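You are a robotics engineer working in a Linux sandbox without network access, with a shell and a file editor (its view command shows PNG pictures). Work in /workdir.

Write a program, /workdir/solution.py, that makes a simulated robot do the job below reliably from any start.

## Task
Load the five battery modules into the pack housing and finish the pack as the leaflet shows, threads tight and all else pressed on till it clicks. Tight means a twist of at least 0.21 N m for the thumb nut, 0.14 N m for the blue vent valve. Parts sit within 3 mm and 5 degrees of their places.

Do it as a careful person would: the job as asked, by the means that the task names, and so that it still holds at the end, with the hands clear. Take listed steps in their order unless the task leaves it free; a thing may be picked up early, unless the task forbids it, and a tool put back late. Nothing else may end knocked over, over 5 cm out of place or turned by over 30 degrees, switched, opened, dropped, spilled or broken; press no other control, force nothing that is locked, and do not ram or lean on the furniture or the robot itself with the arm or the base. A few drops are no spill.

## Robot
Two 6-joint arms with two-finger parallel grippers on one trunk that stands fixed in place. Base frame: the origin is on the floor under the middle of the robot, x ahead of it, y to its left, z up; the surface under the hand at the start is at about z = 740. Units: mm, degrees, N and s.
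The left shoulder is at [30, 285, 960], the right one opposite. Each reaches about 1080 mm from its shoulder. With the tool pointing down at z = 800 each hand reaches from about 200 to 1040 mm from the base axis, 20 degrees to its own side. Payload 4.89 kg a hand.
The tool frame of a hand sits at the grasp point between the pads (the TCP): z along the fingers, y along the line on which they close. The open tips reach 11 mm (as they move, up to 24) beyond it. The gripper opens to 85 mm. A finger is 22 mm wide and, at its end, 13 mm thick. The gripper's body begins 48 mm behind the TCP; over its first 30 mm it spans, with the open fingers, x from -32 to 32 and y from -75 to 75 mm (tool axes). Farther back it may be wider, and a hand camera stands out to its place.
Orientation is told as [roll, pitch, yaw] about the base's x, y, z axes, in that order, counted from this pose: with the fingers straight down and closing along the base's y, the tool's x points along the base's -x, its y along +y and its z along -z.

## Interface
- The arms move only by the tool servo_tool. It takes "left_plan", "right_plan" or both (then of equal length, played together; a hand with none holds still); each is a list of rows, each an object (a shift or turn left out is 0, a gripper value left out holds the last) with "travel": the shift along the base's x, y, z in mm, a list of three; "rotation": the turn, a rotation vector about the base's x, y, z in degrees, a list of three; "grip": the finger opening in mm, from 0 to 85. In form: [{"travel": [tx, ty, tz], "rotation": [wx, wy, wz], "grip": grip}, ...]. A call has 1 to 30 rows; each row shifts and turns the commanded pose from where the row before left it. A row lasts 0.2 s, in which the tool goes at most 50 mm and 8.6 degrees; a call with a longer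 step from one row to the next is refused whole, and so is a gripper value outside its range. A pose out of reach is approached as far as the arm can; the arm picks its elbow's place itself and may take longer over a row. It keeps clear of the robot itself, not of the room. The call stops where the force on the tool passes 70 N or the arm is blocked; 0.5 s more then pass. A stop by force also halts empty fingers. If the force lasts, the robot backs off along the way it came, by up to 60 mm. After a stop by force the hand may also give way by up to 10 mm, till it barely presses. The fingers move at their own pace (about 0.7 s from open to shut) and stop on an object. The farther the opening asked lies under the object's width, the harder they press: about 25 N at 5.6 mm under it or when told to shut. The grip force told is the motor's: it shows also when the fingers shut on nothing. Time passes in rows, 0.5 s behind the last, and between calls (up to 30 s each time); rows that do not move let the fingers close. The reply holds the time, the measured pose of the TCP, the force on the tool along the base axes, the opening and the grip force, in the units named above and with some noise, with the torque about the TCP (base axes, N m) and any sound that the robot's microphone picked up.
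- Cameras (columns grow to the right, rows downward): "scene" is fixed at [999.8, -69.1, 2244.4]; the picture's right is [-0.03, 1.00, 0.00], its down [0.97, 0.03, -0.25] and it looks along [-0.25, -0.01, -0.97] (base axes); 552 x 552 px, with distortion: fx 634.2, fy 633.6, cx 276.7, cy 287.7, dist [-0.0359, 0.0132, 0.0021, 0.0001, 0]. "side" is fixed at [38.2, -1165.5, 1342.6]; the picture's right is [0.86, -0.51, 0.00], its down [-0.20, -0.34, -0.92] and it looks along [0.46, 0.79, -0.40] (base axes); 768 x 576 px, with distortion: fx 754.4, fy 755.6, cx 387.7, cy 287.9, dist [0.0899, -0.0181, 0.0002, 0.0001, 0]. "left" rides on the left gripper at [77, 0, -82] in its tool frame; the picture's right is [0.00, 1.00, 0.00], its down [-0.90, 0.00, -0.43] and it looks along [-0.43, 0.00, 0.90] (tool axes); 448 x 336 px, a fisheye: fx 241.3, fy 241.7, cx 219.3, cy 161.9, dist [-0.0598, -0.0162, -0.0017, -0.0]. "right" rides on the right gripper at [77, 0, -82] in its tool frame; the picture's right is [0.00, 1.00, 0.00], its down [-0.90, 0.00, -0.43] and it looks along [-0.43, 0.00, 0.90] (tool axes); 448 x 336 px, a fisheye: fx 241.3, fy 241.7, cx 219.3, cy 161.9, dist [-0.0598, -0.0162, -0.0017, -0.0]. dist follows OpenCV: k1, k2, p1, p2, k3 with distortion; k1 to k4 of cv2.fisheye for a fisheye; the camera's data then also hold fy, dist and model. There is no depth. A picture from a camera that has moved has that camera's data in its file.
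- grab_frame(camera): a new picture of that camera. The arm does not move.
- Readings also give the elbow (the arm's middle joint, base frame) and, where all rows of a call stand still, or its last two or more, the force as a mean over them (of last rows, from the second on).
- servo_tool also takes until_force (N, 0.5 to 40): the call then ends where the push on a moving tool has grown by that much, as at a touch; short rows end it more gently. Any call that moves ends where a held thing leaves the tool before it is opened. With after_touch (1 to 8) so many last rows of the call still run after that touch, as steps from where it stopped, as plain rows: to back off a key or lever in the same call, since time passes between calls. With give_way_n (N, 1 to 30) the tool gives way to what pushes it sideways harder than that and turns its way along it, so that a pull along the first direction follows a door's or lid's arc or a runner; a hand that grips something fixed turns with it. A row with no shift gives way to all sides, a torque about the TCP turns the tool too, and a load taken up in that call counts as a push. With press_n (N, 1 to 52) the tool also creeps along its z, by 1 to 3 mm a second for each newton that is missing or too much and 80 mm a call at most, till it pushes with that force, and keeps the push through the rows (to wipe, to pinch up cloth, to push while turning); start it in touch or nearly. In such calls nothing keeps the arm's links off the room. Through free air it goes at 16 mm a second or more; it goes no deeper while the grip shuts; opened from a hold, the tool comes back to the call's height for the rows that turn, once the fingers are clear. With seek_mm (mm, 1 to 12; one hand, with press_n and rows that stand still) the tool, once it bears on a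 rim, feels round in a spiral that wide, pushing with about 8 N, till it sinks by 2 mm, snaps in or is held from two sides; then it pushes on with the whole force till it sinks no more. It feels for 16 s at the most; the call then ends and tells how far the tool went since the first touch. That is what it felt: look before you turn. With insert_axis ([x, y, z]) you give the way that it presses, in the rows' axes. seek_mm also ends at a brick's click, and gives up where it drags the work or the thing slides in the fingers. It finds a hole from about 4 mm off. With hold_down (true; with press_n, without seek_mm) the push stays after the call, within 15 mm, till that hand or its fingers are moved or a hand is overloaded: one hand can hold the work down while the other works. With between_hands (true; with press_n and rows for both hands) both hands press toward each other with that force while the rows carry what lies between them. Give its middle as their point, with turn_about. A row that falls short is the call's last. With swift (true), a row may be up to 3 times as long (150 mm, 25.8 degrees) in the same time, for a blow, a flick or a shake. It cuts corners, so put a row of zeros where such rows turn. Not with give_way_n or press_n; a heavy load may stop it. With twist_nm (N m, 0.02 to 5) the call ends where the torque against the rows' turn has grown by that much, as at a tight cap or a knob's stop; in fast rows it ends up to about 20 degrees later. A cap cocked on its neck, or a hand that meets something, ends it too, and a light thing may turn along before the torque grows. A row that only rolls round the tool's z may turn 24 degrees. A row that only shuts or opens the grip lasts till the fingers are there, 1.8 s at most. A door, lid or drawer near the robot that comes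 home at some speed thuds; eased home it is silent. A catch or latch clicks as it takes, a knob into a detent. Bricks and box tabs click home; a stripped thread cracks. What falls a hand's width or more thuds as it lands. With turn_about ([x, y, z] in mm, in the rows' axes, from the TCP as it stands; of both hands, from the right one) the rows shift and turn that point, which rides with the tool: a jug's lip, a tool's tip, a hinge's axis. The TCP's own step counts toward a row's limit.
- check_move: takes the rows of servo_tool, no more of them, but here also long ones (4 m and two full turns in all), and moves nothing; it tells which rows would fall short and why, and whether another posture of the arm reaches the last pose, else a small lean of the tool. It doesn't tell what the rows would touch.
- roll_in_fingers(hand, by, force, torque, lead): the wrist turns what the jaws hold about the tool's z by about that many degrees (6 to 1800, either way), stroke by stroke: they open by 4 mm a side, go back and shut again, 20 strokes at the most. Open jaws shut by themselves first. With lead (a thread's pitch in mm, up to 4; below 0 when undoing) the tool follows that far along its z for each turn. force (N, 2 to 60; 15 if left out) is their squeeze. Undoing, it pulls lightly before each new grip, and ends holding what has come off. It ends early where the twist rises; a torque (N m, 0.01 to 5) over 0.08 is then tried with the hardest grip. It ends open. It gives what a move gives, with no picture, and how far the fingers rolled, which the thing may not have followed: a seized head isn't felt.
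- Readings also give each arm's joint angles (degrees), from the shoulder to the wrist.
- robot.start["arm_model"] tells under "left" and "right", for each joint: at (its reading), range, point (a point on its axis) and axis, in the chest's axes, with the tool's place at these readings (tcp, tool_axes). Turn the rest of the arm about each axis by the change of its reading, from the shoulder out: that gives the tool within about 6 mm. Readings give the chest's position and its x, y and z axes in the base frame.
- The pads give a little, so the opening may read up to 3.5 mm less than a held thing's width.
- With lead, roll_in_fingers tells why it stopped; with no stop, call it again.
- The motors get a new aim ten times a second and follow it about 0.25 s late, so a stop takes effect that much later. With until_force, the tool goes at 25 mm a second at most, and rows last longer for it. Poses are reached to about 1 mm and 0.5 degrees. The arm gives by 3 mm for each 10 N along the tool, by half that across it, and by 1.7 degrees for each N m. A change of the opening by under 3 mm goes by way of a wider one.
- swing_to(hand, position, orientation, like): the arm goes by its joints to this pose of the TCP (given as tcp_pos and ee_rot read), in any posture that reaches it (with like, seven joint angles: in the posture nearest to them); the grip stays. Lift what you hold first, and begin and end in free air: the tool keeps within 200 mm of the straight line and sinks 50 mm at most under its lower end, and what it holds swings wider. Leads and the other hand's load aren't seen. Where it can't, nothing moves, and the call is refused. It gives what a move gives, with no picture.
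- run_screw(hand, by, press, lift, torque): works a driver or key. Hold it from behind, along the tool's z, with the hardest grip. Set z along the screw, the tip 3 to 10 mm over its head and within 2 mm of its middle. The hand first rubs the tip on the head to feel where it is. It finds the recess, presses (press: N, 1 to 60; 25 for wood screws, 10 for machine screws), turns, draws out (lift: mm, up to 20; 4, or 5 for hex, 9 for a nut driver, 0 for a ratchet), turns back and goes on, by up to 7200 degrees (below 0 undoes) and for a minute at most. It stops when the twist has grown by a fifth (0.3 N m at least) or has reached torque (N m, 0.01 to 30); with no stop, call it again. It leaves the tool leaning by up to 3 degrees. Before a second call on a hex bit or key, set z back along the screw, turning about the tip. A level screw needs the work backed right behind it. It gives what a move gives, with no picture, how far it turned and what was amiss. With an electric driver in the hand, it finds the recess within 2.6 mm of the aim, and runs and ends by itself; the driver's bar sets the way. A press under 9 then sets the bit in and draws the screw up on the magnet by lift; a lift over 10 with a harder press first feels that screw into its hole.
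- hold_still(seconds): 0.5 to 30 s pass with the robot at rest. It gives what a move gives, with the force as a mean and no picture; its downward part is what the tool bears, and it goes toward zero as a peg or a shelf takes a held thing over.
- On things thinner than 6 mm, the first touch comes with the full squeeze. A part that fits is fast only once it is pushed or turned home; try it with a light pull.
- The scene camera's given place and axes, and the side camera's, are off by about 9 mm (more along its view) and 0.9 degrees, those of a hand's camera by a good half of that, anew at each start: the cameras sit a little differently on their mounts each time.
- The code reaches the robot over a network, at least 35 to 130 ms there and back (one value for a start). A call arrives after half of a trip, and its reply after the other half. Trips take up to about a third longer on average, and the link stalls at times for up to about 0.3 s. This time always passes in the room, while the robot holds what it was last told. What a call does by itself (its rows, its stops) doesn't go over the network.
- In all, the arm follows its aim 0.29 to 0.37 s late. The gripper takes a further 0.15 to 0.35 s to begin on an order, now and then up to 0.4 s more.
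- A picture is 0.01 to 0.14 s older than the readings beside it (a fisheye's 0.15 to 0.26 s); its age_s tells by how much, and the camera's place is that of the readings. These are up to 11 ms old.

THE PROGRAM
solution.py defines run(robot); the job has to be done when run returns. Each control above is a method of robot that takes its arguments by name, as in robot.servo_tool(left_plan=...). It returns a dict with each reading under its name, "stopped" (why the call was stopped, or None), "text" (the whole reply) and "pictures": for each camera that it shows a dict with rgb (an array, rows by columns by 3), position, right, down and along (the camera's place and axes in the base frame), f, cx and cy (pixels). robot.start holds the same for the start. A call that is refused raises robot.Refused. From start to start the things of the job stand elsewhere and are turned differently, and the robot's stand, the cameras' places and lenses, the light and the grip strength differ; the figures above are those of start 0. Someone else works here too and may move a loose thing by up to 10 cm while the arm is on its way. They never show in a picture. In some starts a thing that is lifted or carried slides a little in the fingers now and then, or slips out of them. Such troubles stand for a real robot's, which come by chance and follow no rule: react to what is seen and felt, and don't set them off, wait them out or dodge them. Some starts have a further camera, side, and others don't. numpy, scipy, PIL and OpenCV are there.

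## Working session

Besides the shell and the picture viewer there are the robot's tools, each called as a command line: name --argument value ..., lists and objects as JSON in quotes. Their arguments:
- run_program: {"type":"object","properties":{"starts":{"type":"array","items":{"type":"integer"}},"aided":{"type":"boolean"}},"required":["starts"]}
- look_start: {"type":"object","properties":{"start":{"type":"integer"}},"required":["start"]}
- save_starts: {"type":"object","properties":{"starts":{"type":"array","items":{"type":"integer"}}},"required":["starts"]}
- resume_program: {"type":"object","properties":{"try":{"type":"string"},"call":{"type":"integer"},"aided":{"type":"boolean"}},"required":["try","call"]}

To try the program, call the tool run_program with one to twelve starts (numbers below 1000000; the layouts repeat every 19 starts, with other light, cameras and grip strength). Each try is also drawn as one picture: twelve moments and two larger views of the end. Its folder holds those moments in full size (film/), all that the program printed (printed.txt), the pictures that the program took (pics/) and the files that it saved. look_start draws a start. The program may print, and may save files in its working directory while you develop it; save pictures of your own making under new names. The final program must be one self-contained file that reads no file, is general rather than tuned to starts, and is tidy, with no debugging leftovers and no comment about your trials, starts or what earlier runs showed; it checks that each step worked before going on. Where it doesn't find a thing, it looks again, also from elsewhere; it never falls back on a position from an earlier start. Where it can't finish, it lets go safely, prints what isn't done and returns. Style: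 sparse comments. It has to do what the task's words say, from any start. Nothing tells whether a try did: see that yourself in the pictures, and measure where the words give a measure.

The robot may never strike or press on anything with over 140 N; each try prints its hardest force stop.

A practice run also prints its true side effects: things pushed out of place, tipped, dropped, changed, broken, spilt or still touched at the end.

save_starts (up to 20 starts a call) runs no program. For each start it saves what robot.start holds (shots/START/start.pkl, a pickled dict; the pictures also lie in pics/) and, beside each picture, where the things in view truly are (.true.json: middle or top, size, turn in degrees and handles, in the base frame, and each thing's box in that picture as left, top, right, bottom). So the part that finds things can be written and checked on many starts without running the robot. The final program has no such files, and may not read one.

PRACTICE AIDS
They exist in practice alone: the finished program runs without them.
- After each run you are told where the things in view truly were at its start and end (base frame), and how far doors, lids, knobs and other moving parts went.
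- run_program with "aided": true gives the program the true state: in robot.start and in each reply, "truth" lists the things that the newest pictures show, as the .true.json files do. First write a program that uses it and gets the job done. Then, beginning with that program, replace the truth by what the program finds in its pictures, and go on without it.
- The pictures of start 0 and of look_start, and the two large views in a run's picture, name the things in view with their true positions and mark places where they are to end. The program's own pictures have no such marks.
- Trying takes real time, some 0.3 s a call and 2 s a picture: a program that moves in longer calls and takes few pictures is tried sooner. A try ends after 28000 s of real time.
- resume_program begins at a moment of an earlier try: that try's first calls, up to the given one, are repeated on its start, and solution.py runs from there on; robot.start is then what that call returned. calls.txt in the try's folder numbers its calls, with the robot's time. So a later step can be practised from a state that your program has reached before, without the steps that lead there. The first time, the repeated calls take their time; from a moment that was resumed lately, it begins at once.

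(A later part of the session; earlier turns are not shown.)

```bash
cd /workdir; cat src/p2_vision.py
```

```text
# ---------------------------------------------------------------- pictures

class View:
    """A picture with its camera's pose; hand is the hand's pose for a camera that rides on one."""

    def __init__(self, camera, picture, correction, hand=None, opening=85):
        self.camera, self.hand, self.opening = camera, hand, opening
        self.rgb = np.array(picture['rgb'], np.float32) + 3
        if hand is None:
            axes = np.array([picture[key] for key in ('right', 'down', 'along')], float).T
            self.nominal = np.r_[np.c_[Rotation.from_matrix(axes).as_matrix(), picture['position']], [[0, 0, 0, 1]]]
        else:
            self.nominal = hand @ CAMERA_MOUNT
        self.pose = self.nominal @ correction
        self.focus = np.array([picture['f'], picture.get('fy', picture['f'])])
        self.centre = np.array([picture['cx'], picture['cy']])
        self.dist = picture.get('dist', [0] * 5)
        self.fisheye = picture.get('model') == 'fisheye'
        self.usable = self.find_usable()
        self.rgb *= 110 / self.table_colour()

    @property
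    def eye(self):
        return self.pose[:3, 3]

    def project(self, points):
        q = (points - self.eye) @ self.pose[:3, :3]
        if self.fisheye:
            r = np.hypot(q[..., 0], q[..., 1])
            angle = np.minimum(np.arctan2(r, q[..., 2]), 1.45)
            scale = angle * np.polyval([*self.dist[3::-1], 1], angle ** 2) / np.maximum(r, 1e-9)
            return q[..., :2] * scale[..., None] * self.focus + self.centre
        x, y = np.moveaxis(np.clip(q[..., :2] / np.maximum(q[..., 2:], 1e-3), -1.2, 1.2), -1, 0)
        k1, k2, p1, p2, k3 = self.dist
        r2 = x * x + y * y
        gain = np.polyval([k3, k2, k1, 1], r2)
        return np.stack([x * gain + 2 * p1 * x * y + p2 * (r2 + 2 * x * x),
                         y * gain + p1 * (r2 + 2 * y * y) + 2 * p2 * x * y], -1) * self.focus + self.centre

    def find_usable(self):
        mask = np.zeros(self.rgb.shape[:2], np.uint8)
        mask[3:-3, 3:-3] = 1
        if self.hand is not None:
            rows, columns = np.indices(mask.shape)
            mask[np.hypot(columns - self.centre[0], rows - self.centre[1]) > 222] = 0
            for x0, x1, y0, y1, low in gripper_boxes(self.opening)[:4]:
                for s in (-1, 1):
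                    solid = Prism(box(x0 - 1, x1 + 1, s * y0, s * (y1 + 2)), low - 1, 70)
                    outline = self.project(apply(self.hand, solid.points))
                    cv2.fillConvexPoly(mask, cv2.convexHull(outline.round().astype(np.int32)), 0)
        return cv2.erode(mask, np.ones((3, 3), np.uint8))

    def table_colour(self):
        """The table is the large bluish surface; all colours are told relative to it."""
        rgb = cv2.blur(self.rgb, (5, 5))
        rgb = rgb[(self.usable > 0) & (rgb.max(2) > 45)]
        blueness = np.log(rgb[:, 2] / rgb[:, 0])
        return np.median(rgb[abs(blueness - np.percentile(blueness, 88)) < .1], 0)

    def sample(self, image, pixels, method=cv2.INTER_LINEAR):
        return cv2.remap(image, pixels.astype(np.float32), None, method)

    def measure(self, edges, span):
        """Finds each edge near where it should be: pixel, normal, and whether it was seen."""
        point, along, out, contrast = np.split(edges, 4, 1)
        pixel = self.project(point)
        along = self.project(point + .2 * along) - pixel
        along /= norm(along, axis=1, keepdims=True) + 1e-12
        normal = along[:, ::-1] * [-1, 1]
        normal *= np.sign(((self.project(point + .2 * out) - pixel) * normal).sum(1))[:, None]
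        steps = np.arange(-span - 1, span + 1.01, .5)
        line = pixel[:, None] + steps[:, None] * normal[:, None]
        colours = sum(self.sample(self.rgb, line + k * along[:, None], cv2.INTER_CUBIC) for k in (-1, 0, 1)) / 3
        profile = (colours * contrast[:, None]).sum(2)
        fall = profile[:, :-2] - profile[:, 2:]
        a, b, c, steps = fall[:, :-2], fall[:, 1:-1], fall[:, 2:], steps[2:-2]
        peaks = np.where((b >= a) & (b >= c), b, 0)
        best = np.arange(len(point)), np.argmax(peaks * np.exp(-.5 * (steps / span) ** 2), 1)
        offset = steps[best[1]] + .25 * (a[best] - c[best]) / np.minimum(a[best] - 2 * b[best] + c[best], -1e-6)
        return pixel + normal * offset[:, None], normal, peaks[best] > 4.5

    def sight(self, kind, pose, span):
        """The model's edge points that were found, their pixels and normals, and how many were to be expected."""
        local = kind.edges(apply(inv(pose), self.eye))
        edges = carry_edges(pose, local)
        shown = self.visible(edges[:, :3]) if len(edges) else np.zeros(0, bool)
        if shown.sum() < 10:
            return np.zeros((0, 3)), *np.zeros((2, 0, 2)), .4 * len(local)
        pixels, normals, seen = self.measure(edges[shown], span)
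        return local[shown][seen, :3], pixels[seen], normals[seen], max(shown.sum(), .4 * len(local))

    def visible(self, points):
        return self.sample(self.usable, self.project(points)[None], cv2.INTER_NEAREST)[0] > 0

    def colours(self):
        """Masks of the colours, judged against the table's colour nearby."""
        rgb = cv2.GaussianBlur(self.rgb, (0, 0), .6)
        relative = np.log(rgb / 110)
        plain = np.float32(self.usable * (np.ptp(relative, axis=2) < .15) * (abs(relative.mean(2)) < .6))
        table = (cv2.GaussianBlur(rgb * plain[..., None], (0, 0), 16) + .03 * 110) / (
            cv2.GaussianBlur(plain, (0, 0), 16)[..., None] + .03)
        r, g, b = np.moveaxis(np.log(rgb / table), -1, 0)
        warm, cool, light = r - g - .16, b - g + .13, np.maximum(np.maximum(r, g), b)
        strength, hue = np.hypot(warm, cool), np.degrees(np.arctan2(cool, warm))

        def within(first, last, least=.27):
            return ((hue - first) % 360 < last - first) & (strength > least)

        is_ = {'red': within(-23, 30, .35), 'orange': within(-62, -23), 'yellow': within(-112, -62),
               'green': within(-185, -112, .2), 'blue': (b - g > .13) & (b - r > .13)}
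        coloured = is_['red'] | is_['orange'] | is_['yellow'] | is_['green'] | is_['blue']
        is_['white'] = is_['metal'] = ~coloured & (r > .42) & (strength < .27)
        is_['dark'] = is_['grey'] = ~coloured & ~is_['white'] & ((r - b > .125) | (light < -.8))
        is_['table'] = ~coloured & ~is_['white'] & ~is_['dark']
        is_['brass'] = within(-112, -52) | is_['white']
        is_['paper'] = is_['white'] | is_['yellow'] | is_['orange']
        is_['hole'] = cv2.morphologyEx(r.copy(), cv2.MORPH_BLACKHAT, disc_kernel(11 if self.fisheye else 3)) > .15
        is_['solid'] = ~is_['hole']
        return is_


Fit = namedtuple('Fit', 'pose quality points pixels normals')
ON_TABLE = (30, 30, 0, 0, 0, 20)


def fit(views, kind, pose, freedom=ON_TABLE, spans=(6, 4, 3, 2, 2), axes=np.eye(4)):
    """Moves the model till its edges lie on the pictures'; freedom is its leeway along and about axes."""
    freedom = np.array(freedom, float)
    free = np.flatnonzero(freedom)
    pivot = frame(*apply(pose, [0, 0, kind.top / 2]))
    pivot[:3, :3] = axes[:3, :3]
    start, shift = inv(pivot) @ pose, np.zeros(6)

    def moved(by):
        return pivot @ frame(*by) @ start

    def misfit(by):
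        return np.concatenate([((view.project(apply(moved(by), at)) - pixel) * normal).sum(1)
                               for view, at, pixel, normal in zip(views, points, pixels, normals)])

    for span in spans:
        points, pixels, normals, expected = zip(*(view.sight(kind, moved(shift), span) for view in views))
        error = misfit(shift)
        if len(error) < 5:
            return Fit(moved(shift), 0, np.zeros((0, 3)), *np.zeros((2, 0, 2)))
        slope = np.array([(misfit(shift + 1e-3 * np.eye(6)[k]) - error) / 1e-3 for k in free]).T
        prior, step = 1 / freedom[free] ** 2, np.zeros(len(free))
        for _ in range(12):
            weighted = slope.T / (1 + ((error + slope @ step) / (.2 * span)) ** 2)
            step = -np.linalg.solve(weighted @ slope + np.diag(prior), weighted @ error + prior * shift[free])
        shift[free] += step
    close = abs(error + slope @ step) < .8
    return Fit(moved(shift), close.sum() / sum(expected), *(np.vstack(rows)[close] for rows in (points, pixels, normals)))


class Plan:
    """A picture's colours laid out on a level plane, in which the models are sought."""
    CELL = 2.0
    CORNER = np.array([250.0, -800.0])
    SHAPE = (600, 800)

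    def __init__(self, view, table=TABLE):
        self.view, self.table, self.level = view, table, table + 15
        grid = np.moveaxis(np.indices(self.SHAPE), 0, -1) * self.CELL + self.CORNER
        points = np.dstack([grid, np.full(self.SHAPE, self.level)])
        pixels = view.project(points)
        steep = norm(grid - view.eye[:2], axis=2) < 1.6 * (view.eye[2] - self.level)
        self.open = view.sample(view.usable, pixels, cv2.INTER_NEAREST) * steep.astype(np.float32)
        self.maps = {name: view.sample(np.float32(mask), pixels) for name, mask in view.colours().items()}
        self.tabletop = self.find_tabletop()

    def find_tabletop(self):
        _, labels, stats, _ = cv2.connectedComponentsWithStats(
            cv2.erode(np.uint8(self.maps['table'] * self.open > .5), disc_kernel(2)))
        wide = 1 + np.flatnonzero(stats[1:, 4] > .25 * stats[1:, 4].max(initial=0))
        hull = np.zeros(self.SHAPE, np.uint8)
        if len(wide):
            cv2.fillConvexPoly(hull, cv2.convexHull(cv2.findNonZero(np.uint8(np.isin(labels, wide)))), 1)
        return hull

    def cells(self, points):
        eye = self.view.eye
        scale = (eye[2] - self.level) / np.maximum(eye[2] - points[:, 2:], 30)
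        return (eye[:2] + (points[:, :2] - eye[:2]) * scale - self.CORNER) / self.CELL

    def draw(self, image, corner, pose, prism, value):
        outline = self.cells(apply(pose, prism.points))[:, ::-1] - corner[::-1]
        cv2.fillConvexPoly(image, cv2.convexHull((outline * 16).round().astype(np.int32)), value, shift=4)

    def shadow(self, part):
        mask = np.zeros(self.SHAPE, np.uint8)
        for prism in part.kind.prisms:
            self.draw(mask, np.zeros(2), part.pose @ part.kind.lie, prism, 1)
        return mask

    def cover(self, part):
        """Takes what this part explains out of the search."""
        self.open *= 1 - cv2.dilate(self.shadow(part), np.ones((5, 5), np.uint8))

    def shares(self, part):
        """How much of the part's place is open to view, and how much of it shows bare table."""
        place = self.shadow(part) > 0
        if not place.any():
            return 0, 0
        return self.open[place].mean(), (self.open * self.maps['table'])[place].mean()

    def match(self, kind, pose, reach):
        """The best score of the model within reach (mm) of this pose, and its pose there."""
        cells = self.cells(apply(pose, kind.points))
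        corner = np.floor(cells.min(0)).astype(int) - 5
        size = np.ceil(cells.max(0)).astype(int) + 6 - corner
        slack = int(reach / self.CELL)
        low, high = corner - slack, corner + size + slack
        if size.max() > 500 or (high <= 0).any() or (low >= self.SHAPE).any():
            return -1, pose
        model = pose @ kind.lie
        eye = apply(inv(model), self.view.eye)
        order = range(len(kind.prisms))
        if kind is not HOUSING:
            order = sorted(order, key=lambda i: (kind.prisms[i].z1 * np.sign(eye[2] - kind.upright.top / 2),
                                                 -norm(kind.prisms[i].outline.mean(0) - eye[:2])))
        picture = np.zeros(size, np.uint8)
        names = [None, *sorted({prism.colour for prism in kind.prisms if prism.colour})]
        for i in order:
            self.draw(picture, corner, model, kind.prisms[i], 1 + names.index(kind.prisms[i].colour))
        body = (picture > 0).astype(np.uint8)
        ring = cv2.dilate(body, disc_kernel(4)) - cv2.dilate(body, disc_kernel(2))

        def window(image):
            inside = image[max(low[0], 0):high[0], max(low[1], 0):high[1]]
            before = np.maximum(-low, 0)
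            return np.pad(inside, np.c_[before, high - low - before - inside.shape])

        open_ = window(self.open)

        def share(name, region, least):
            region = np.float32(region)
            return cv2.matchTemplate(window(self.maps[name]) * open_, region, cv2.TM_CCORR) / np.maximum(
                cv2.matchTemplate(open_, region, cv2.TM_CCORR), least * region.sum() + 1e-3)

        score = weights = 0
        for k, name in enumerate(names):
            region = picture == k + 1
            if name and region.any():
                score = score + share(name, region, .7) * region.sum() ** .5
                weights += region.sum() ** .5
        score = score / max(weights, 1) * (.25 + .75 * share('table', ring, .35))
        best = np.unravel_index(np.argmax(score), score.shape)
        shift = (np.array(best) - slack) * self.CELL
        height = apply(pose, [0, 0, kind.top / 2])[2]
        shift *= (self.view.eye[2] - height) / (self.view.eye[2] - self.level)
        return score[best], frame(*shift) @ pose

    def blobs(self, name, least):
        """Middle and extent (mm) of the patches of a colour."""
        mask = np.uint8(self.maps[name] * self.open * self.tabletop > .5)
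        mask = cv2.morphologyEx(mask, cv2.MORPH_OPEN, disc_kernel(1))
        _, _, stats, middles = cv2.connectedComponentsWithStats(mask)
        return [(middle[::-1] * self.CELL + self.CORNER, max(stat[2:4]) * self.CELL)
                for stat, middle in zip(stats[1:], middles[1:]) if stat[4] * self.CELL ** 2 > least]

    def search(self, kind, poses, reach):
        score, pose = max((self.match(kind, pose, reach) for pose in poses), key=lambda found: found[0])
        return self.match(kind, pose, 8) if score > 0 else (score, pose)

    def find_housing(self):
        poses = [frame(600, 0, self.table, yaw=yaw) for yaw in range(-40, 41, 4)]
        score, pose = self.search(HOUSING, poses, 330)
        return self.search(HOUSING, [pose @ frame(yaw=yaw) for yaw in (-2, -1, 0, 1, 2)], 20)

    def find_leaflet(self):
        lean = frame(pitch=-LEAFLET_SLOPE)
        pose, turns, reach = frame(900, 0, self.table), range(-30, 31, 6), 330
        for _ in range(3):
            score, pose = self.search(LEAFLET, [pose @ frame(yaw=yaw) @ lean for yaw in turns], reach)
            pose, turns, reach = pose @ inv(lean), range(-6, 7, 2), 60
        return score, fit([self.view], LEAFLET, pose @ lean, spans=(8, 6, 4, 3, 2)).pose

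    def offers(self, kind):
        """Poses of this kind that would explain one of the patches of its colour."""
        key = kind.prisms[0]
        base = frame(*-apply(kind.lie, key.points).mean(0)[:2], self.table + (BAR_REST if kind is BAR else 0))
        turns = np.arange(0, kind.period or 1, 3 if kind is BAR else 12)
        for middle, extent in self.blobs(key.colour, .3 * cv2.contourArea(np.float32(key.outline))):
            poses = [frame(*middle, yaw=yaw) @ base for yaw in turns]
            score, pose = self.search(kind, poses, min(extent / 2, 60) + 6)
            if score > .6:
                result = fit([self.view], kind, pose, (4, 4, 0, 0, 0, 6 * bool(kind.period)),
                             (5, 3, 2, 2) if self.view.fisheye else (3, 2, 2))
                if result.quality > .4:
                    yield Part(kind, result.pose, score * result.quality), score

    def find_parts(self, kinds):
        """The parts that stand on the table; large ones explain a patch before small ones."""
        found = []
        for group in ([kind for kind in kinds if kind.length > 60], [kind for kind in kinds if kind.length <= 60]):
            for _ in range(3):
                count = len(found)
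                offers = [offer for kind in group for offer in self.offers(kind)]
                for part, score in sorted(offers, key=lambda offer: -offer[0].trust):
                    if self.match(part.kind, part.pose, 2)[0] > max(.58, score - .15):
                        found.append(part)
                        self.cover(part)
                if len(found) == count:
                    break
        return found


def calibrate(views, housing):
    """The housing's pose and the corrections of the cameras' mounts that fit all views best."""
    cameras = sorted({view.camera for view in views})
    start = numbers(housing)
    leeway = np.r_[50, 50, 1.5, 5, np.ravel([[10] * 3 + [.9] * 3 if camera == 'scene' else [6] * 3 + [.6] * 3
                                             for camera in cameras])]

    def unpack(x):
        corrections = {camera: frame(*x[4 + 6 * k:10 + 6 * k]) for k, camera in enumerate(cameras)}
        for view in views:
            view.pose = view.nominal @ corrections[view.camera]
        return frame(*start[:3] + x[:3], yaw=start[5] + x[3]), corrections

    def misfit(x):
        pose, _ = unpack(x)
        errors = np.concatenate([((view.project(apply(pose, found.points)) - found.pixels) * found.normals).sum(1)
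                                 for view, found in zip(views, fits) if found.quality > .3])
        return np.r_[errors / (1 + (errors / .6) ** 2) ** .25, x / leeway]

    guesses = [Plan(view).search(HOUSING, [housing @ frame(yaw=yaw) for yaw in (-2, 0, 2)], 50)[1] for view in views]
    fits = [fit([view], HOUSING, guess, (8, 8, 8, 1, 1, 2)) for view, guess in zip(views, guesses)]
    x = np.zeros(len(leeway))
    for spans in ((6, 4, 2), (3, 2), (2,), (2,)):
        x = least_squares(misfit, x, x_scale=leeway, max_nfev=25).x
        housing, corrections = unpack(x)
        slack = np.array([1, 1, 1, .2, .2, .2]) * (2 if len(spans) > 1 else .05)
        fits = [fit([view], HOUSING, housing, slack, spans) for view in views]
    return housing, corrections, [found.quality for found in fits]


def disc_kernel(radius):
    return cv2.getStructuringElement(cv2.MORPH_ELLIPSE, (2 * radius + 1,) * 2)


@dataclass(eq=False)
class Part:
    kind: Kind
    pose: np.ndarray
    trust: float = 1

    @property
    def xy(self):
        return self.pose[:2, 3]

    @property
    def points(self):
        return apply(self.pose, self.kind.points)
```

```bash
cd /workdir; cat src/p3_arm.py
```

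```text
# ---------------------------------------------------------------- the arms

UP = np.array([0, 0, 1, 0, 0, 0.])


class Trouble(Exception):
    """A step didn't go as it should."""


class Arm:
    """One arm. Its aim is where its rows have sent it, with a yaw that counts whole turns."""

    def __init__(self, robot, name):
        self.robot, self.name, self.side = robot, name, SIDES[name]
        self.reply = robot.start
        self.shoulder = np.add(robot.start['chest position'], robot.start['arm_model'][name]['point'][0])
        self.correction = np.eye(4)
        self.held = None
        self.sync()

    def read(self, key):
        return np.array(self.reply[f'{self.name}_{key}'], float)

    @property
    def measured(self):
        joints, angles = self.read('joint angles'), self.read('ee_rot')
        angles[2] += 360 * round((self.side * (joints[6] - joints[0]) - angles[2]) / 360)
        return np.r_[self.read('tcp_pos'), angles]

    @property
    def pose(self):
        return frame(*self.measured)

    @property
    def opening(self):
        return float(self.read('grip_width'))

    @property
    def wrench(self):
        return np.r_[self.read('force'), self.read('moment')]

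    @property
    def turn(self):
        return self.posture(self.pose)[2]

    def grips(self, width):
        return abs(self.opening - width) < 3.5 and self.read('grasp_force') > 5

    def sync(self):
        self.aim, self.doubt = self.measured, 1

    def posture(self, hand):
        """Stretch of the arm, its azimuth, the turn of the last joint, and points on the wrist."""
        axis = hand[:3, 2]
        wrist = hand[:3, 3] + 242 * axis
        dx, dy, _ = wrist - self.shoulder
        azimuth = np.arctan2(dy, dx) + self.side * np.arcsin(min(1, 134 / np.hypot(dx, dy)))
        lateral = np.array([-np.sin(azimuth), np.cos(azimuth), 0])
        outward = np.cross(lateral, axis) / norm(np.cross(lateral, axis))
        forearm = wrist - 100 * outward + self.side * 134 * lateral
        turn = np.arctan2(np.cross(outward, hand[:3, 0]) @ axis, outward @ hand[:3, 0])
        return (norm(forearm - self.shoulder), np.degrees(azimuth), np.degrees(turn),
                np.array([wrist, wrist - 100 * outward, forearm]))

    def reaches(self, hand):
        stretch, _, turn, _ = self.posture(hand)
        return stretch < 808 and abs(turn) < 163 and self.side * hand[1, 3] > -290

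    def unwound(self, hand):
        _, azimuth, turn, _ = self.posture(hand)
        goal = numbers(hand)
        goal[5] += 360 * round((azimuth + turn - goal[5]) / 360)
        return goal

    def play(self, rows, **options):
        self.reply = self.robot.servo_tool(**{f'{self.name}_plan': rows}, **options)
        return self.reply['stopped']

    def rest(self, rows=3):
        self.play([{}] * rows)

    def grip(self, opening):
        self.play([{'grip': float(np.clip(opening, 0, 85))}])

    def go(self, goal, pace=45, rest=0, grip=None, **options):
        """Goes straight to goal; tells whether a touch that was asked for ended the way."""
        change = goal - self.aim
        count = int(np.ceil(max(norm(change[:3]) / pace, abs(change[3:]).sum() / 8.4, 1)))
        poses = [frame(*at[:3].round(1), *at[3:]) for at in np.linspace(self.aim, goal, count + 1)]
        rows = [{'travel': (b - a)[:3, 3].tolist(),
                 'rotation': Rotation.from_matrix((b @ inv(a))[:3, :3]).as_rotvec(degrees=True).tolist()}
                for a, b in zip(poses, poses[1:])] + [{}] * rest
        if grip is not None:
            rows[0]['grip'] = float(np.clip(grip, 0, 85))
        for first in range(0, len(rows), 30):
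            if self.play(rows[first:first + 30], **options):
                if 'until_force' in options and 'as was asked' in self.reply['text']:
                    self.aim = np.r_[goal[:2], self.measured[2], goal[3:]]
                    return True
                self.sync()
                raise Trouble(self.reply['stopped'])
        self.aim = np.array(goal, float)
        self.doubt += min(.5, norm(change[:3]) / 500 + norm(change[3:]) / 200)
        if norm((self.aim - self.measured)[:2]) > 10 or norm((self.aim - self.measured)[3:]) > 6:
            self.sync()
            raise Trouble('the arm fell short')
        return False

    def go_level(self, z, **options):
        return self.go(np.r_[self.aim[:2], z, self.aim[3:]], **options)

    def trim(self):
        """Corrects the aim by a share of the error at rest in free air."""
        gain = self.doubt / (self.doubt + 1)
        self.aim = self.aim + gain * (self.measured - self.aim)
        self.doubt = self.doubt * (1 - gain) + .02

    def line_up(self, goal):
        """Comes down to goal in trimmed steps; returns the mean wrench on the way."""
        wrenches = []
        for height in (9, 6, 3, 0):
            self.go(goal + height * UP, pace=20, rest=2)
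            self.trim()
            wrenches.append(self.wrench)
        return np.mean(wrenches, 0)

    def twirl(self, angle, sink=0, rest=0, **options):
        """Turns about the upright axis; tells whether a twist that was asked for ended the turn."""
        count = int(abs(angle) / 20) + 1
        levels = np.linspace(self.aim[2], self.aim[2] - sink, count + 1).round(1)
        rows = [{'rotation': [0, 0, float(angle / count)], 'travel': [0, 0, float(z)]} for z in np.diff(levels)]
        if self.play(rows + [{}] * rest, **options):
            self.sync()
            if 'torque grew' not in self.reply['text']:
                raise Trouble(self.reply['stopped'])
            return True
        self.aim = self.aim + [0, 0, -sink, 0, 0, angle]
        return False

    def look(self):
        self.rest(2)
        picture = self.robot.grab_frame(camera=self.name)['pictures'][self.name]
        return View(self.name, picture, self.correction, self.pose, self.opening)

    def facing(self, point, distance, roll, pitch, yaw):
        """The hand's pose in which its camera looks at point."""
        turn = frame(0, 0, 0, roll, pitch, yaw)
        return frame(*point - apply(turn @ CAMERA_MOUNT, [0, 0, distance])) @ turn
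```

```bash
cd /workdir; sed -n 1,330p src/p4_job.py
```

```text
# ---------------------------------------------------------------- the bench

Grasp = namedtuple('Grasp', 'cost arm part hand room direct')
SPARE = 9            # opening beyond a part's width
HEADROOM = 100       # over the table, on the way
WIND = 158           # the wrist turns this far to either side
RELAY = 30           # cost of setting a part down to grip it anew
TURNING = 60         # cost of turning it upright first


@cache
def holds(kind):
    """Ways to hold a part, least effort first: whether the work can go on so, and the hand's pose in its frame."""
    found = [(effort, True, hold) for effort, hold in turning_holds(kind)]
    for shift, side, high, pitch, roll, yaw in product(
            kind.shifts, (0, 1.5, -1.5, 3, -3), (False, True), (0, 15, -15, 25, -25, 35, -35, 45, -45),
            (0, 8, -8, 16, -16) if kind.period else (0,), range(0, 360, 180 if kind.period else 15)):
        plain = not (high or pitch or roll or kind.roll or kind is MODULE and abs(shift) > 25)
        if (side or high) and (pitch or roll) or high and kind.roll or kind is BAR and not plain:
            continue
        effort = (abs(shift) / 8 * (1 + 3 * (kind.upright is MODULE)) + side ** 2 + 8 * high + abs(pitch) / 3
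                  + abs(roll) * 1.2 + RELAY * (not plain))
        found.append((effort, plain, hold_at(kind, shift, side, high, roll, pitch, yaw)))
    return sorted(found, key=lambda hold: hold[0])


def hold_at(kind, shift=0, side=0, high=False, roll=0, pitch=0, yaw=0):
    hold = frame(shift, side * bool(kind.period), kind.top + 1 if high else kind.tips + 6, roll, pitch, yaw)
    hold = hold @ frame(0, side * (not kind.period), tip_reach(kind.width) - 6)
    return frame(z=max(0, 2 - lowest_point(hold, kind.width + SPARE))) @ hold


def end_hold(kind, end):
    """A hold on one end of a long part that leaves the other end to the other hand."""
    return hold_at(kind, end * max(kind.shifts), pitch=-12, yaw=90 + 90 * end)


@cache
def turning_holds(kind):
    """Effort and hold for turning a tipped part: a short one between the pads, a long one from hand to hand."""
    if not kind.roll:
        return []
    if kind.long:
        return [(0, end_hold(kind, end)) for end in (-1, 1)]
    found, middle, change = [], apply(kind.lie, [0, 0, kind.upright.top / 2]), kind.righted[1]
    for yaw, pitch in product((0, 180) if kind.period else (0,), range(-44, 73, 4)):
        hold = frame(*middle, 0, pitch, yaw) @ frame(z=tip_reach(kind.width) - 10)
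        for table in (np.eye(4), change) * 3:
            lowest = min(lowest_point(inv(table) @ hold, kind.width + spare) for spare in (0, SPARE))
            hold = frame(*max(0, 1.5 - lowest) * table[:3, 2]) @ hold
        aside, _, depth = apply(inv(hold), middle) + [0, 0, tip_reach(kind.width)]
        if abs(aside) < 7 and depth > 2:
            effort = max(tilt(hold), tilt(inv(change) @ hold)) / 3 - 10 - depth / 2
            found += [(effort, frame(yaw=spin) @ hold) for spin in range(0, 1 if kind.period else 360, 15)]
    return sorted(found, key=lambda hold: hold[0])


def centred(kind, pose):
    """A part's pose in the hand's frame once the pads have shut on it."""
    x, _, z, _, _, yaw = numbers(pose)
    axis = pose[:3, 2]
    lean = frame(x, 0, z, pitch=np.degrees(np.arctan2(axis[0], axis[2])))
    return lean @ frame(yaw=180 * round(yaw / 180) * bool(kind.period))


def way_up(hand):
    """The way that leads up between the pads' planes, per mm of height."""
    closing = hand[:3, 1]
    return np.r_[(UP[:3] - closing[2] * closing) / (1 - closing[2] ** 2), 0, 0, 0]


@dataclass
class Load:
    """A part in the fingers: its pose in the hand's frame, as it is and as the camera showed it."""
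    kind: Kind
    pose: np.ndarray
    origin: np.ndarray
    width: float
    seen: Fit = None


class Bench:
    """What is known of the table, and how the hands move over it."""

    def __init__(self, robot):
        self.robot = robot
        self.arms = [Arm(robot, name) for name in SIDES]
        self.scene_correction = np.eye(4)
        self.todo, self.fixed, self.loose = list(JOB), [], []
        self.upset, self.misses = set(), []
        self.table, self.housing, self.leaflet, self.stand = TABLE, None, None, None
        self.leaflet_points, self.tabletop, self.spots = np.full((1, 3), 1e4), None, None

    def scene(self):
        return View('scene', self.robot.grab_frame(camera='scene')['pictures']['scene'], self.scene_correction)

    def park(self, arm):
        home = frame(290, 540 * arm.side, self.table + 320)
        if norm(arm.aim[:3] - home[:3, 3]) > 10:
            self.travel(arm, home)

    def clear_view(self):
        for arm in self.arms:
            self.park(arm)
        self.arms[0].rest(2)
        return self.scene()

    def get_bearings(self):
        """Finds the housing and the leaflet, and calibrates the cameras on the housing."""
        for _ in range(3):
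            scene = self.clear_view()
            score, guess = Plan(scene).find_housing()
            if score < .3:
                continue
            self.locate_leaflet(scene, guess)
            views = [scene]
            for arm in self.arms:
                for y, distance, roll, pitch, yaw in ((60, 250, 0, 0, 70), (0, 230, 0, 25, 0), (40, 250, 0, -15, 0),
                                                      (0, 240, -22, 10, 0), (-40, 220, 0, 0, -10),
                                                      (0, 230, 0, 0, -100), (60, 240, 0, 0, -170)):
                    hand = arm.facing(apply(guess, [24, y * arm.side, 30]), distance,
                                      roll * arm.side, pitch, yaw * arm.side)
                    if arm.reaches(hand):
                        self.visit(arm, hand, 85)
                        views.append(arm.look())
            housing, corrections, qualities = calibrate(views, guess)
            if all(sum(view.camera == arm.name and quality > .6 for view, quality in zip(views, qualities)) >= 4
                   for arm in self.arms):
                self.table, self.housing = housing[2, 3], housing
                self.scene_correction = corrections['scene']
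                for arm in self.arms:
                    arm.correction = corrections[arm.name]
                self.locate_leaflet(scene, housing)
                self.fixed.append(Part(HOUSING_SOLID, housing))
                self.refresh(scene)
                self.search(BAR)
                bar = max((part for part in self.loose if part.kind is BAR), key=lambda part: part.trust)
                self.stand = Part(STAND, frame(*bar.xy, self.table, yaw=heading(bar.pose)))
                return
        raise Trouble("the housing wasn't found")

    def locate_leaflet(self, scene, housing):
        plan = Plan(scene, self.table)
        plan.cover(Part(HOUSING_SOLID, housing))
        score, pose = plan.find_leaflet()
        if score < .3:
            raise Trouble("the leaflet wasn't found")
        self.leaflet = Part(LEAFLET, pose)
        self.leaflet_points = apply(pose, np.mgrid[0:302:21j, -214:214:30j, 4:5].reshape(3, -1).T)
        self.tabletop = plan.tabletop
        inner = cv2.erode(plan.tabletop, disc_kernel(40))[::10, ::10]
        self.spots = np.argwhere(inner) * 10 * Plan.CELL + Plan.CORNER

    def refresh(self, view):
        """Brings the list of loose parts up to date with a picture and returns those measured in it."""
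        plan = Plan(view, self.table)
        plan.tabletop |= self.tabletop
        for part in [self.leaflet, *self.fixed]:
            plan.cover(part)
        kept, shown = [], []
        for part in self.loose:
            open_, bare = plan.shares(part)
            if open_ > (.75 if part.kind is BAR else .6) and view.visible(part.points).mean() > .9:
                shown.append(part)
            elif open_ < .15 or bare < .5 * open_:
                kept.append(part)
        for part in kept:
            plan.cover(part)
        kinds = list(dict.fromkeys(step.kind for step in self.todo))
        found = plan.find_parts(kinds + [rest for kind in kinds if kind in self.upset for rest in kind.tipped])
        for part in shown:
            if np.subtract(*plan.shares(part)) > .4:
                kept.append(Part(part.kind, part.pose, .9 * part.trust))
        self.loose = kept + found
        return found

    def search(self, kind):
        """Looks for a part from above, then with the hands from close by."""
        def known():
            return any(part.kind.upright is kind and part.trust > .3 for part in self.loose)

        if not known():
            self.refresh(self.clear_view())
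        for arm in self.arms:
            for x, y in ((520, 330), (520, 560), (780, 540), (780, 330), (760, 110), (450, 110)):
                hand = frame(x, self.housing[1, 3] + y * arm.side, self.table + 210)
                if not known() and arm.reaches(hand) and self.room(arm, hand, 85, self.leaflet_points) > 20:
                    self.visit(arm, hand, 85)
                    self.refresh(arm.look())
        if not known():
            raise Trouble(f"no {kind.name} was found")

    def obstacles(self, but=None):
        return np.vstack([self.leaflet_points] + [part.points for part in self.fixed + self.loose if part is not but])

    def room(self, arm, hand, opening, points):
        wrist = norm(points[:, None] - arm.posture(hand)[3], axis=2).min(initial=999) - 70
        return min(wrist, clearance(hand, opening, points))

    def aloft(self, arm, hand, load=None):
        """The pose over hand at which all that it carries passes over everything."""
        lowest = lowest_point(hand, 0)
        if load:
            lowest = min(lowest, apply(hand @ load.pose, load.kind.points)[:, 2].min())
        return frame(z=max(0, self.table + HEADROOM - lowest)) @ hand

    def travel(self, arm, hand, grip=None):
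        """Goes up, over to the place above hand, and round the leaflet where that is in the way."""
        leaflet = cKDTree(self.leaflet_points)

        def room(at):
            pose = frame(*at)
            gap = self.room(arm, pose, 85, self.leaflet_points)
            if arm.held:
                gap = min(gap, leaflet.query(apply(pose @ arm.held.pose, arm.held.kind.points[::3]))[0].min())
            return gap if arm.posture(pose)[0] < 813 else -99

        def back(at):
            return np.r_[min(at[0] - 60, self.leaflet_points[:, 0].min() - 170), at[1:]]

        start = np.r_[self.aloft(arm, frame(*arm.aim), arm.held)[:3, 3], arm.aim[3:]]
        end = arm.unwound(self.aloft(arm, hand, arm.held))
        least = min(20, room(start) - 2, room(end) - 2)
        for way in ([start, end], [start, back(start), end], [start, back(end), end],
                    [start, back(start), back(end), end]):
            if all(room(at) > least for a, b in zip(way, way[1:]) for at in np.linspace(a, b, 25)):
                break
        else:
            raise Trouble('there is no clear way')
        if start[2] > arm.aim[2] + 1:
            arm.go(start, pace=25 if arm.held else 45)
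        for at in way[1:]:
            arm.go(at, grip=grip)

    def visit(self, arm, hand, grip=None):
        for other in self.arms:
            if other is not arm:
                self.park(other)
        self.travel(arm, hand, grip)

    def seat(self, step):
        return self.housing @ frame(step.x, step.y, step.z, yaw=step.yaw)

    def placing(self, arm, step, load):
        """The best pose of the hand with the load in its seat, or None."""
        seat, options = self.seat(step), []
        points = self.obstacles()
        points = points[norm(points[:, :2] - seat[:2, 3], axis=1) < 200]
        for yaw in np.arange(0, 360, step.kind.period or 30):
            hand = seat @ frame(yaw=yaw) @ inv(load.pose)
            if arm.reaches(hand) and arm.reaches(self.aloft(arm, hand, load)):
                room = clearance(frame(z=step.release) @ hand, step.kind.width + 6, points)
                turn = abs(arm.unwound(hand)[5] - arm.aim[5]) if arm.held else 0
                swing = abs(wrap(heading(seat) + yaw - heading(load.origin)))
                if room > (.5 if arm.held else 2) and (step.kind is not BAR or swing < 90):
                    options.append((2 * max(0, 8 - room) + turn / 90, hand))
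        return min(options, key=lambda option: option[0])[1] if options else None

    def room_for(self, arm, part, hold, points):
        """The gap that the hand keeps on its way down to a hold; below 0 if it can't get there."""
        hand = part.pose @ hold
        if not (arm.reaches(hand) and arm.reaches(self.aloft(arm, hand, Load(part.kind, inv(hold), None, 0)))):
            return -1
        sweep = [points - down * way_up(hand)[:3] for down in ((0, 15, 30) if tilt(hold) > 1 else (0,))]
        return self.room(arm, hand, part.kind.width + SPARE, np.vstack(sweep))

    def best_grasp(self, step):
        """The cheapest grasp on any part of the step's kind."""
        self.search(step.kind)
        best, direct = None, {}
        for part in sorted(self.loose, key=lambda part: norm(part.xy - self.arms[0].aim[:2])):
            kind = part.kind
            if kind.upright is not step.kind or part.trust <= .3:
                continue
            points = self.obstacles(but=part)
            points = points[norm(points[:, :2] - part.xy, axis=1) < 330]
            handicap = 60 * max(0, .55 - part.trust) + TURNING * bool(kind.roll)
            for (effort, plain, hold), arm in product(holds(kind), self.arms):
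                if best and effort + handicap > best.cost:
                    break
                room = self.room_for(arm, part, hold, points)
                if room < .7:
                    continue
                hand, load = part.pose @ hold, Load(kind, centred(kind, inv(hold)), part.pose, kind.width)
                key = arm, kind, *numbers(load.pose).round()
                if plain and key not in direct:
                    direct[key] = bool(kind.roll) or self.placing(arm, step, load) is not None
                way = arm.unwound(hand) - arm.aim
                there = norm(way[:2]) < 12 and norm(way[3:]) < 8 or kind.roll and norm(way[:2]) < 40 and abs(way[5]) < 8
                missed = sum(norm((miss - hand)[:3, 3]) < 5 and norm((miss - hand)[:3, :3]) < .3 for miss in self.misses)
                cost = (effort + handicap + 60 / (1 + min(room, 12)) + RELAY * (plain and not direct[key])
                        + 6 * (not there) + norm(way[:2]) / 200 + abs(way[5]) / 90 + 20 * missed)
                if not best or cost < best.cost:
                    best = Grasp(cost, arm, part, hand, room, plain and direct[key])
        if not best:
            self.loose = [part for part in self.loose if part.kind.upright is not step.kind]
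            raise Trouble(f'there is no way to grip the {step.kind.name}')
        return best

    def free_spot(self, arm, step):
        """The pose of the hand that sets its load down where a hand can take it straight on."""
        load, seat, points = arm.held, self.seat(step), self.obstacles()
        if load.kind is BAR:
            return load.origin @ inv(load.pose)
        placers = [other for other in self.arms if other.reaches(frame(*seat[:2, 3], self.table + 150))]
        flat = cKDTree(points[:, :2])
        spots = self.spots[flat.query(self.spots)[0] > load.kind.width / 2 + 25]
        local = apply(inv(self.housing), np.c_[spots, np.zeros(len(spots))])
        spots = spots[(abs(local[:, 0] - 24) > 112) | (abs(local[:, 1]) > 225)]
        behind = apply(inv(self.leaflet.pose), np.c_[spots, np.full(len(spots), self.table)])
        spots = spots[(behind[:, 2] > 0) | (abs(behind[:, 1]) > 260)]

        def handy(part):
            if part.kind.roll:
                return any(self.room_for(arm, part, hold, points) > 8 for _, hold in turning_holds(part.kind)[:24])
            return any(other.reaches(frame(*part.xy, self.table + 170)) for other in placers)

        for spot in sorted(spots, key=lambda xy: norm(xy - arm.aim[:2]) + norm(xy - seat[:2, 3])):
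            for yaw in sorted(range(0, 360, 30), key=lambda yaw: abs(wrap(yaw))):
                part = Part(load.kind, frame(*spot, self.table, yaw=arm.aim[5] - heading(inv(load.pose)) + yaw))
                hand = part.pose @ inv(load.pose)
                if (arm.reaches(hand) and arm.reaches(self.aloft(arm, hand, load))
                        and flat.query(part.points[:, :2])[0].min() > 25
                        and self.room(arm, hand, load.width + SPARE, points) > 8 and handy(part)):
                    return hand
        raise Trouble('there is no free spot')

    def meeting(self, giver, hold):
```

```bash
cd /workdir; sed -n 331,660p src/p4_job.py
```

```text
        """Poses of the giving and the taking hand in the air, hold being the taker's in the load's frame."""
        load, taker = giver.held, next(arm for arm in self.arms if arm is not giver)
        lean = numbers(inv(load.kind.righted[1]))[3] / 2
        options = []
        for x, y, yaw in product((480, 560, 640), (-200, -100, 0, 100, 200), range(0, 360, 15)):
            part = frame(x, y, self.table + 190, lean, 0, yaw)
            hands = {giver: part @ inv(load.pose), taker: part @ hold}
            if all(arm.reaches(at) and self.room(arm, at, 85, self.leaflet_points) > 30
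                   for arm, hand in hands.items() for at in (hand, hand @ frame(z=70))):
                apart = sum((arm.side * arm.posture(hand)[3][:, 1]).min() for arm, hand in hands.items())
                options.append((apart - norm(part[:2, 3] - giver.aim[:2]) / 10, hands[giver], hands[taker]))
        if not options:
            raise Trouble('the hands find no place to meet')
        return taker, *max(options, key=lambda option: option[0])[1:]


# ---------------------------------------------------------------- the work

class Assembler(Bench):

    def see_load(self, arm, guess):
        """The load's pose in the hand's frame as its camera shows it."""
        view = arm.look()
        found = fit([view], arm.held.kind, view.hand @ guess, (3, .5, 1.5, .3, 3, .3), (8, 5, 3, 2, 2), view.hand)
        pose = inv(view.hand) @ found.pose
        points = arm.held.kind.points[view.visible(apply(found.pose, arm.held.kind.points))]
        moved = norm(view.project(apply(found.pose, points)) - view.project(apply(view.hand @ guess, points)), axis=1)
        return found._replace(pose=pose), moved.mean() if len(moved) else np.inf

    def viewpoint(self, grasp, manner):
        """Where to look at a part from: 0 as it will be gripped, 1 with the hand upright, 2 from straight above."""
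        arm, part, yaw = grasp.arm, grasp.part, heading(grasp.hand)
        if part.kind is BAR:
            return arm.facing(part.pose[:3, 3], 250, 0, 0, wrap(heading(part.pose) + 90, 180))
        for turn in (0, 180, 45, -45, 90, -90) if manner else ():
            hand = frame(*part.xy, self.table + 124, yaw=yaw + turn) @ frame(77 * (manner - 1))
            if arm.reaches(hand) and self.room(arm, hand, 85, self.leaflet_points) > 15:
                return hand
        return self.aloft(arm, grasp.hand)

    def approach(self, step):
        """Brings a hand over a part and returns the grasp that its last look confirms."""
        grasp, manner = self.best_grasp(step), int(step.kind in self.upset)
        for _ in range(7):
            arm, planned = grasp.arm, self.viewpoint(grasp, manner)
            self.visit(arm, planned, 85)
            found = self.refresh(arm.look())
            arm.trim()
            grasp = self.best_grasp(step)
            change = arm.unwound(self.viewpoint(grasp, manner)) - arm.unwound(planned)
            if grasp.arm is arm and norm(change[:2]) < 25 and norm(change[3:]) < 20:
                if grasp.part in found:
                    return grasp
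                grasp.part.trust *= .85
                grasp, manner = self.best_grasp(step), (manner + 2) % 3
        raise Trouble(f"the {step.kind.name} wasn't seen from close by")

    def pick(self, step):
        """Takes up a part; returns the arm and whether the work can go on in this hold."""
        _, arm, part, hand, room, direct = self.approach(step)
        kind, goal = part.kind, arm.unwound(hand)
        self.travel(arm, hand)
        arm.grip(kind.width + SPARE)
        if room < 5 or tilt(hand) > 1:
            arm.line_up(goal + 45 * way_up(hand))
        if arm.go(goal, pace=5, rest=1, until_force=5):
            self.misses.append(hand)
            arm.sync()
            arm.go(arm.aim + 30 * way_up(hand))
            raise Trouble(f'the fingers met something over the {kind.name}')
        arm.grip(kind.width - 12)
        arm.rest(2)
        load = arm.held = Load(kind, centred(kind, inv(arm.pose) @ part.pose), part.pose, kind.width)
        load.seen, moved = self.see_load(arm, load.pose)
        log('GRIP', kind.name, kind.roll, direct, numbers(load.pose), 'seen', numbers(inv(load.pose) @ load.seen.pose), load.seen.quality, moved)
        if not arm.grips(kind.width) or direct and (moved > 6 or load.seen.quality < .3):
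            arm.held = None
            arm.grip(max(arm.opening, kind.width) + SPARE)
            raise Trouble(f"the {kind.name} wasn't where it had been seen")
        self.loose.remove(part)
        return arm, direct

    def check_load(self, arm):
        """Looks at the load, against another background if need be."""
        load = arm.held
        for rise, least in ((0, .5), (35, .4), (35, .25)):
            arm.go_level(arm.aim[2] + rise)
            seen, moved = self.see_load(arm, load.seen.pose)
            log('LOAD', load.kind.name, numbers(inv(load.seen.pose) @ seen.pose), seen.quality, load.seen.quality, moved)
            if not arm.grips(load.width):
                raise Trouble(f'the {load.kind.name} slipped out')
            if moved < 2.5 and seen.quality > least * load.seen.quality:
                return
        raise Trouble(f'the {load.kind.name} slid in the fingers')

    def let_go(self, arm, spare=6):
        arm.go_level(arm.measured[2])
        arm.grip(arm.opening + spare)
        arm.held = None

    def set_down(self, arm, step):
        load, hand = arm.held, self.free_spot(arm, step)
        self.visit(arm, hand)
        goal = arm.unwound(hand)
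        arm.go(goal + 30 * UP, pace=20, rest=1)
        arm.go(goal - 8 * UP, pace=2.5, until_force=6 if load.kind.upright in (MODULE, BAR) else 4)
        self.let_go(arm, SPARE + 4)
        self.loose.append(Part(load.kind, hand @ load.pose, .6))

    def turn_over(self, arm):
        """Makes a tipped load ready to be set down one turn nearer to upright; returns the arm that has it then."""
        load = arm.held
        kind, change = load.kind.righted
        if not kind.long:
            arm.held = Load(kind, load.pose @ change, load.origin, load.width)
            return arm
        hold = end_hold(kind, -np.sign(inv(load.pose)[0, 3]))
        taker, giving, taking = self.meeting(arm, change @ hold)
        self.visit(arm, giving)
        self.travel(taker, taking @ frame(z=70), kind.width + 22)
        taking = arm.pose @ load.pose @ change @ hold
        for distance in (60, 50):
            taker.go(taker.unwound(taking @ frame(z=distance)), rest=2)
            taker.trim()
        met = taker.go(taker.unwound(taking), pace=5, rest=1, until_force=6)
        if not met:
            taker.grip(kind.width - 12)
        leaver = arm if not met and taker.grips(kind.width) else taker
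        if leaver is arm:
            arm.held, taker.held = None, Load(kind, inv(hold), load.origin, kind.width)
        leaver.grip(kind.width + 22)
        leaver.sync()
        leaver.go(leaver.unwound(leaver.pose @ frame(z=70)), pace=15)
        self.park(leaver)
        if leaver is taker:
            raise Trouble(f"the {kind.name} didn't pass from hand to hand")
        return taker

    def enter(self, arm, step, goal):
        """Feels the part into its seat. Where it catches, the sideways force tells the way; else it tries about."""
        over, along = goal + (step.entry - step.z) * UP, frame(*goal)[:2, 0]
        free, offset, depth = arm.line_up(over + 3 * UP), np.zeros(6), 5.5 if step.kind is MODULE else 3.5
        for blind in (0, -1.2, 1.2, -2.2, 2.2, 0, -3.2, 3.2, 0, 0):
            arm.go(over + offset - depth * UP, pace=1.5, rest=4)
            change = arm.wrench - free
            log('PROBE', step.kind.name, offset[:2], arm.measured - over, change)
            if change[2] < step.drag and norm(change[3:5]) < .06 * step.drag:
                return
            sideways = norm(change[:2])
            offset[:2] = offset[:2] + .7 * change[:2] / sideways if sideways > 1.5 else blind * along
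            arm.go_level(over[2] + 3)
            arm.go(over + offset + 2.5 * UP, rest=1)
        raise Trouble(f"the {step.kind.name} doesn't go into its seat")

    def lower(self, arm, step, goal):
        level = goal[2] + step.release
        for _ in range(3):
            arm.go_level(level - (.5 if step.release else 2.5), pace=2.5, rest=2, until_force=2 * step.drag + 3)
            log('LOWER', step.kind.name, arm.measured[2] - level)
            if arm.measured[2] < level + 2.5:
                return
        if step.release or arm.measured[2] > level + 6:
            raise Trouble(f'the {step.kind.name} sticks on its way in')

    def press(self, arm, step, height=0):
        """Presses on the part's top with the shut fingers; returns how far it stands over its place."""
        top = np.r_[apply(self.seat(step), [0, 0, step.kind.top + tip_reach(0)]), 0, 0, arm.aim[5]]
        arm.go_level(top[2] + 22, pace=15)
        arm.grip(0)
        arm.go(top + (10 + height) * UP, pace=10)
        for force in (step.press,) if step.twist else (step.press, 1.8 * step.press):
            arm.go(top - (3 + force / 2.2) * UP, pace=2.5, rest=2, until_force=force)
            height = arm.measured[2] - top[2]
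            log('PRESS', step.kind.name, height, arm.wrench[2])
            if height < 1.3:
                break
        arm.go_level(top[2] + 22, pace=15)
        return height

    def straddle(self, arm, step, height):
        """Lowers the open fingers round a threaded part that stands so far over its place."""
        goal = apply(self.seat(step), [0, 0, height + step.kind.tips + tip_reach(step.kind.width)])
        arm.grip(step.kind.width + 8)
        if arm.go(np.r_[goal, 0, 0, arm.aim[5]], pace=5, until_force=6):
            raise Trouble(f'the fingers met something by the {step.kind.name}')

    def wind_back(self, arm, step):
        arm.grip(step.kind.width + 8)
        arm.go(np.r_[self.seat(step)[:2, 3], arm.aim[2], 0, 0, arm.aim[5]])
        arm.twirl(WIND - arm.turn, rest=1)
        arm.grip(step.kind.width - 12)
        if not arm.grips(step.kind.width):
            raise Trouble(f'the {step.kind.name} left its thread')

    def run_down(self, arm, step):
        """Turns a part down its thread till it is about to bear; returns how far it stands over its place."""
        height = step.release
        for gap in (1.2, -.1, -.1, -.1):
            self.straddle(arm, step, height)
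            angle = (height - gap) / THREAD_PITCH * 360
            while angle > 10:
                self.wind_back(arm, step)
                stroke = min(angle, 2 * WIND)
                angle = 0 if arm.twirl(-stroke, THREAD_PITCH * stroke / 360, twist_nm=.12) else angle - stroke
            self.let_go(arm)
            height = self.press(arm, step, height)
            if height < .35 or height > step.release + 2:
                break
        return height

    def tighten(self, step):
        """Turns on in small steps till the twist at the wrist is well over what is asked, or the pads slip there."""
        above = self.seat(step) @ frame(z=60)
        arm = min(self.arms, key=lambda arm: (not arm.reaches(self.aloft(arm, above)),
                                              norm(arm.aim[:2] - above[:2, 3])))
        if norm(arm.aim[:2] - above[:2, 3]) > 10:
            self.visit(arm, above)
        self.straddle(arm, step, 0)
        self.wind_back(arm, step)
        twists = []
        for _ in range(80):
            if arm.turn < 20 - WIND:
                self.wind_back(arm, step)
            if not twists or len(twists) > 1 and max(twists[-2:]) < .05 and max(twists) < .9 * step.twist:
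                twists = []
                if not arm.twirl(-WIND - arm.turn, twist_nm=.09):
                    continue
            arm.twirl(-3.5)
            twists.append(arm.wrench[5])
            slipping = len(twists) > 14 and max(twists[-12:]) < max(twists[:-12]) + .02
            if len(twists) > 1 and min(twists[-2:]) > step.twist + .07 or slipping and sorted(twists)[-2] > 1.1 * step.twist:
                break
        else:
            raise Trouble(f"the {step.kind.name} doesn't get tight")
        log('TIGHT', step.kind.name, np.array(twists))
        self.let_go(arm)
        if abs(self.press(arm, step)) > 1.8:
            raise Trouble(f"the {step.kind.name} is tight before its seat")

    def fetch(self, step):
        """Takes a part upright and in a hold that suits its seat; returns the arm and its pose at the seat."""
        for _ in range(8):
            arm, direct = self.pick(step)
            if direct and arm.held.kind.roll:
                arm = self.turn_over(arm)
            elif direct and (hand := self.placing(arm, step, arm.held)) is not None:
                return arm, hand
            self.set_down(arm, step)
        raise Trouble(f"the {step.kind.name} can't be brought to its seat")

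    def install(self, step):
        arm, hand = self.fetch(step)
        goal = arm.unwound(hand)
        self.visit(arm, hand)
        self.check_load(arm)
        self.enter(arm, step, goal)
        self.lower(arm, step, goal)
        load, held_at = arm.held, arm.measured
        self.let_go(arm)
        height = self.run_down(arm, step) if step.twist else self.press(arm, step)
        if height > 1.8:
            arm.grip(step.kind.width + SPARE)
            arm.go(held_at + 22 * UP)
            arm.go(held_at, pace=4, until_force=5)
            arm.grip(step.kind.width - 12)
            arm.held = load
        if abs(height) > 1.8:
            raise Trouble(f"the {step.kind.name} doesn't sit in its place")

    def recover(self, step):
        """Empties the hands safely."""
        for arm in self.arms:
            if arm.held:
                arm.rest(2)
                if arm.grips(arm.held.width):
                    self.set_down(arm, step)
                else:
                    log('DROP', arm.held.kind.name, numbers(arm.pose @ arm.held.pose))
                    arm.held = None
                    self.travel(arm, arm.pose, 85)
                    arm.look()
                    self.refresh(self.clear_view())
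            elif arm.opening > 3 and arm.read('grasp_force') > 5:
                self.let_go(arm)

    def insist(self, action, step):
        for _ in range(9):
            try:
                self.recover(step)
                return action(step)
            except Trouble as trouble:
                print(f'Trying again: {trouble}.')
                log('TROUBLE', trouble)
                self.upset.add(step.kind)
        raise Trouble(f'the {step.kind.name} failed too often')

    def work(self):
        self.get_bearings()
        for kind, steps in groupby(JOB, lambda step: step.kind):
            steps = list(steps)
            for step in steps:
                self.insist(self.install, step)
                self.fixed.append(Part(kind, self.seat(step)))
                self.todo.remove(step)
            if kind is BAR:
                self.fixed.append(self.stand)
            # One nut tightened alone would lever the bar's other end up, so all are run down first.
            for step in steps[::-1] + steps[1:]:
                if step.twist:
                    self.insist(self.tighten, step)


def run(robot):
    assembler = Assembler(robot)
    try:
        assembler.work()
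    except (Trouble, robot.Refused) as trouble:
        print(f'Giving up: {trouble}.')
        assembler.recover(assembler.todo[0])
    for arm in assembler.arms:
        assembler.park(arm)
    assembler.scene()
    print('Not done: ' + ', '.join(step.kind.name for step in assembler.todo) if assembler.todo else 'The pack is done.')
```

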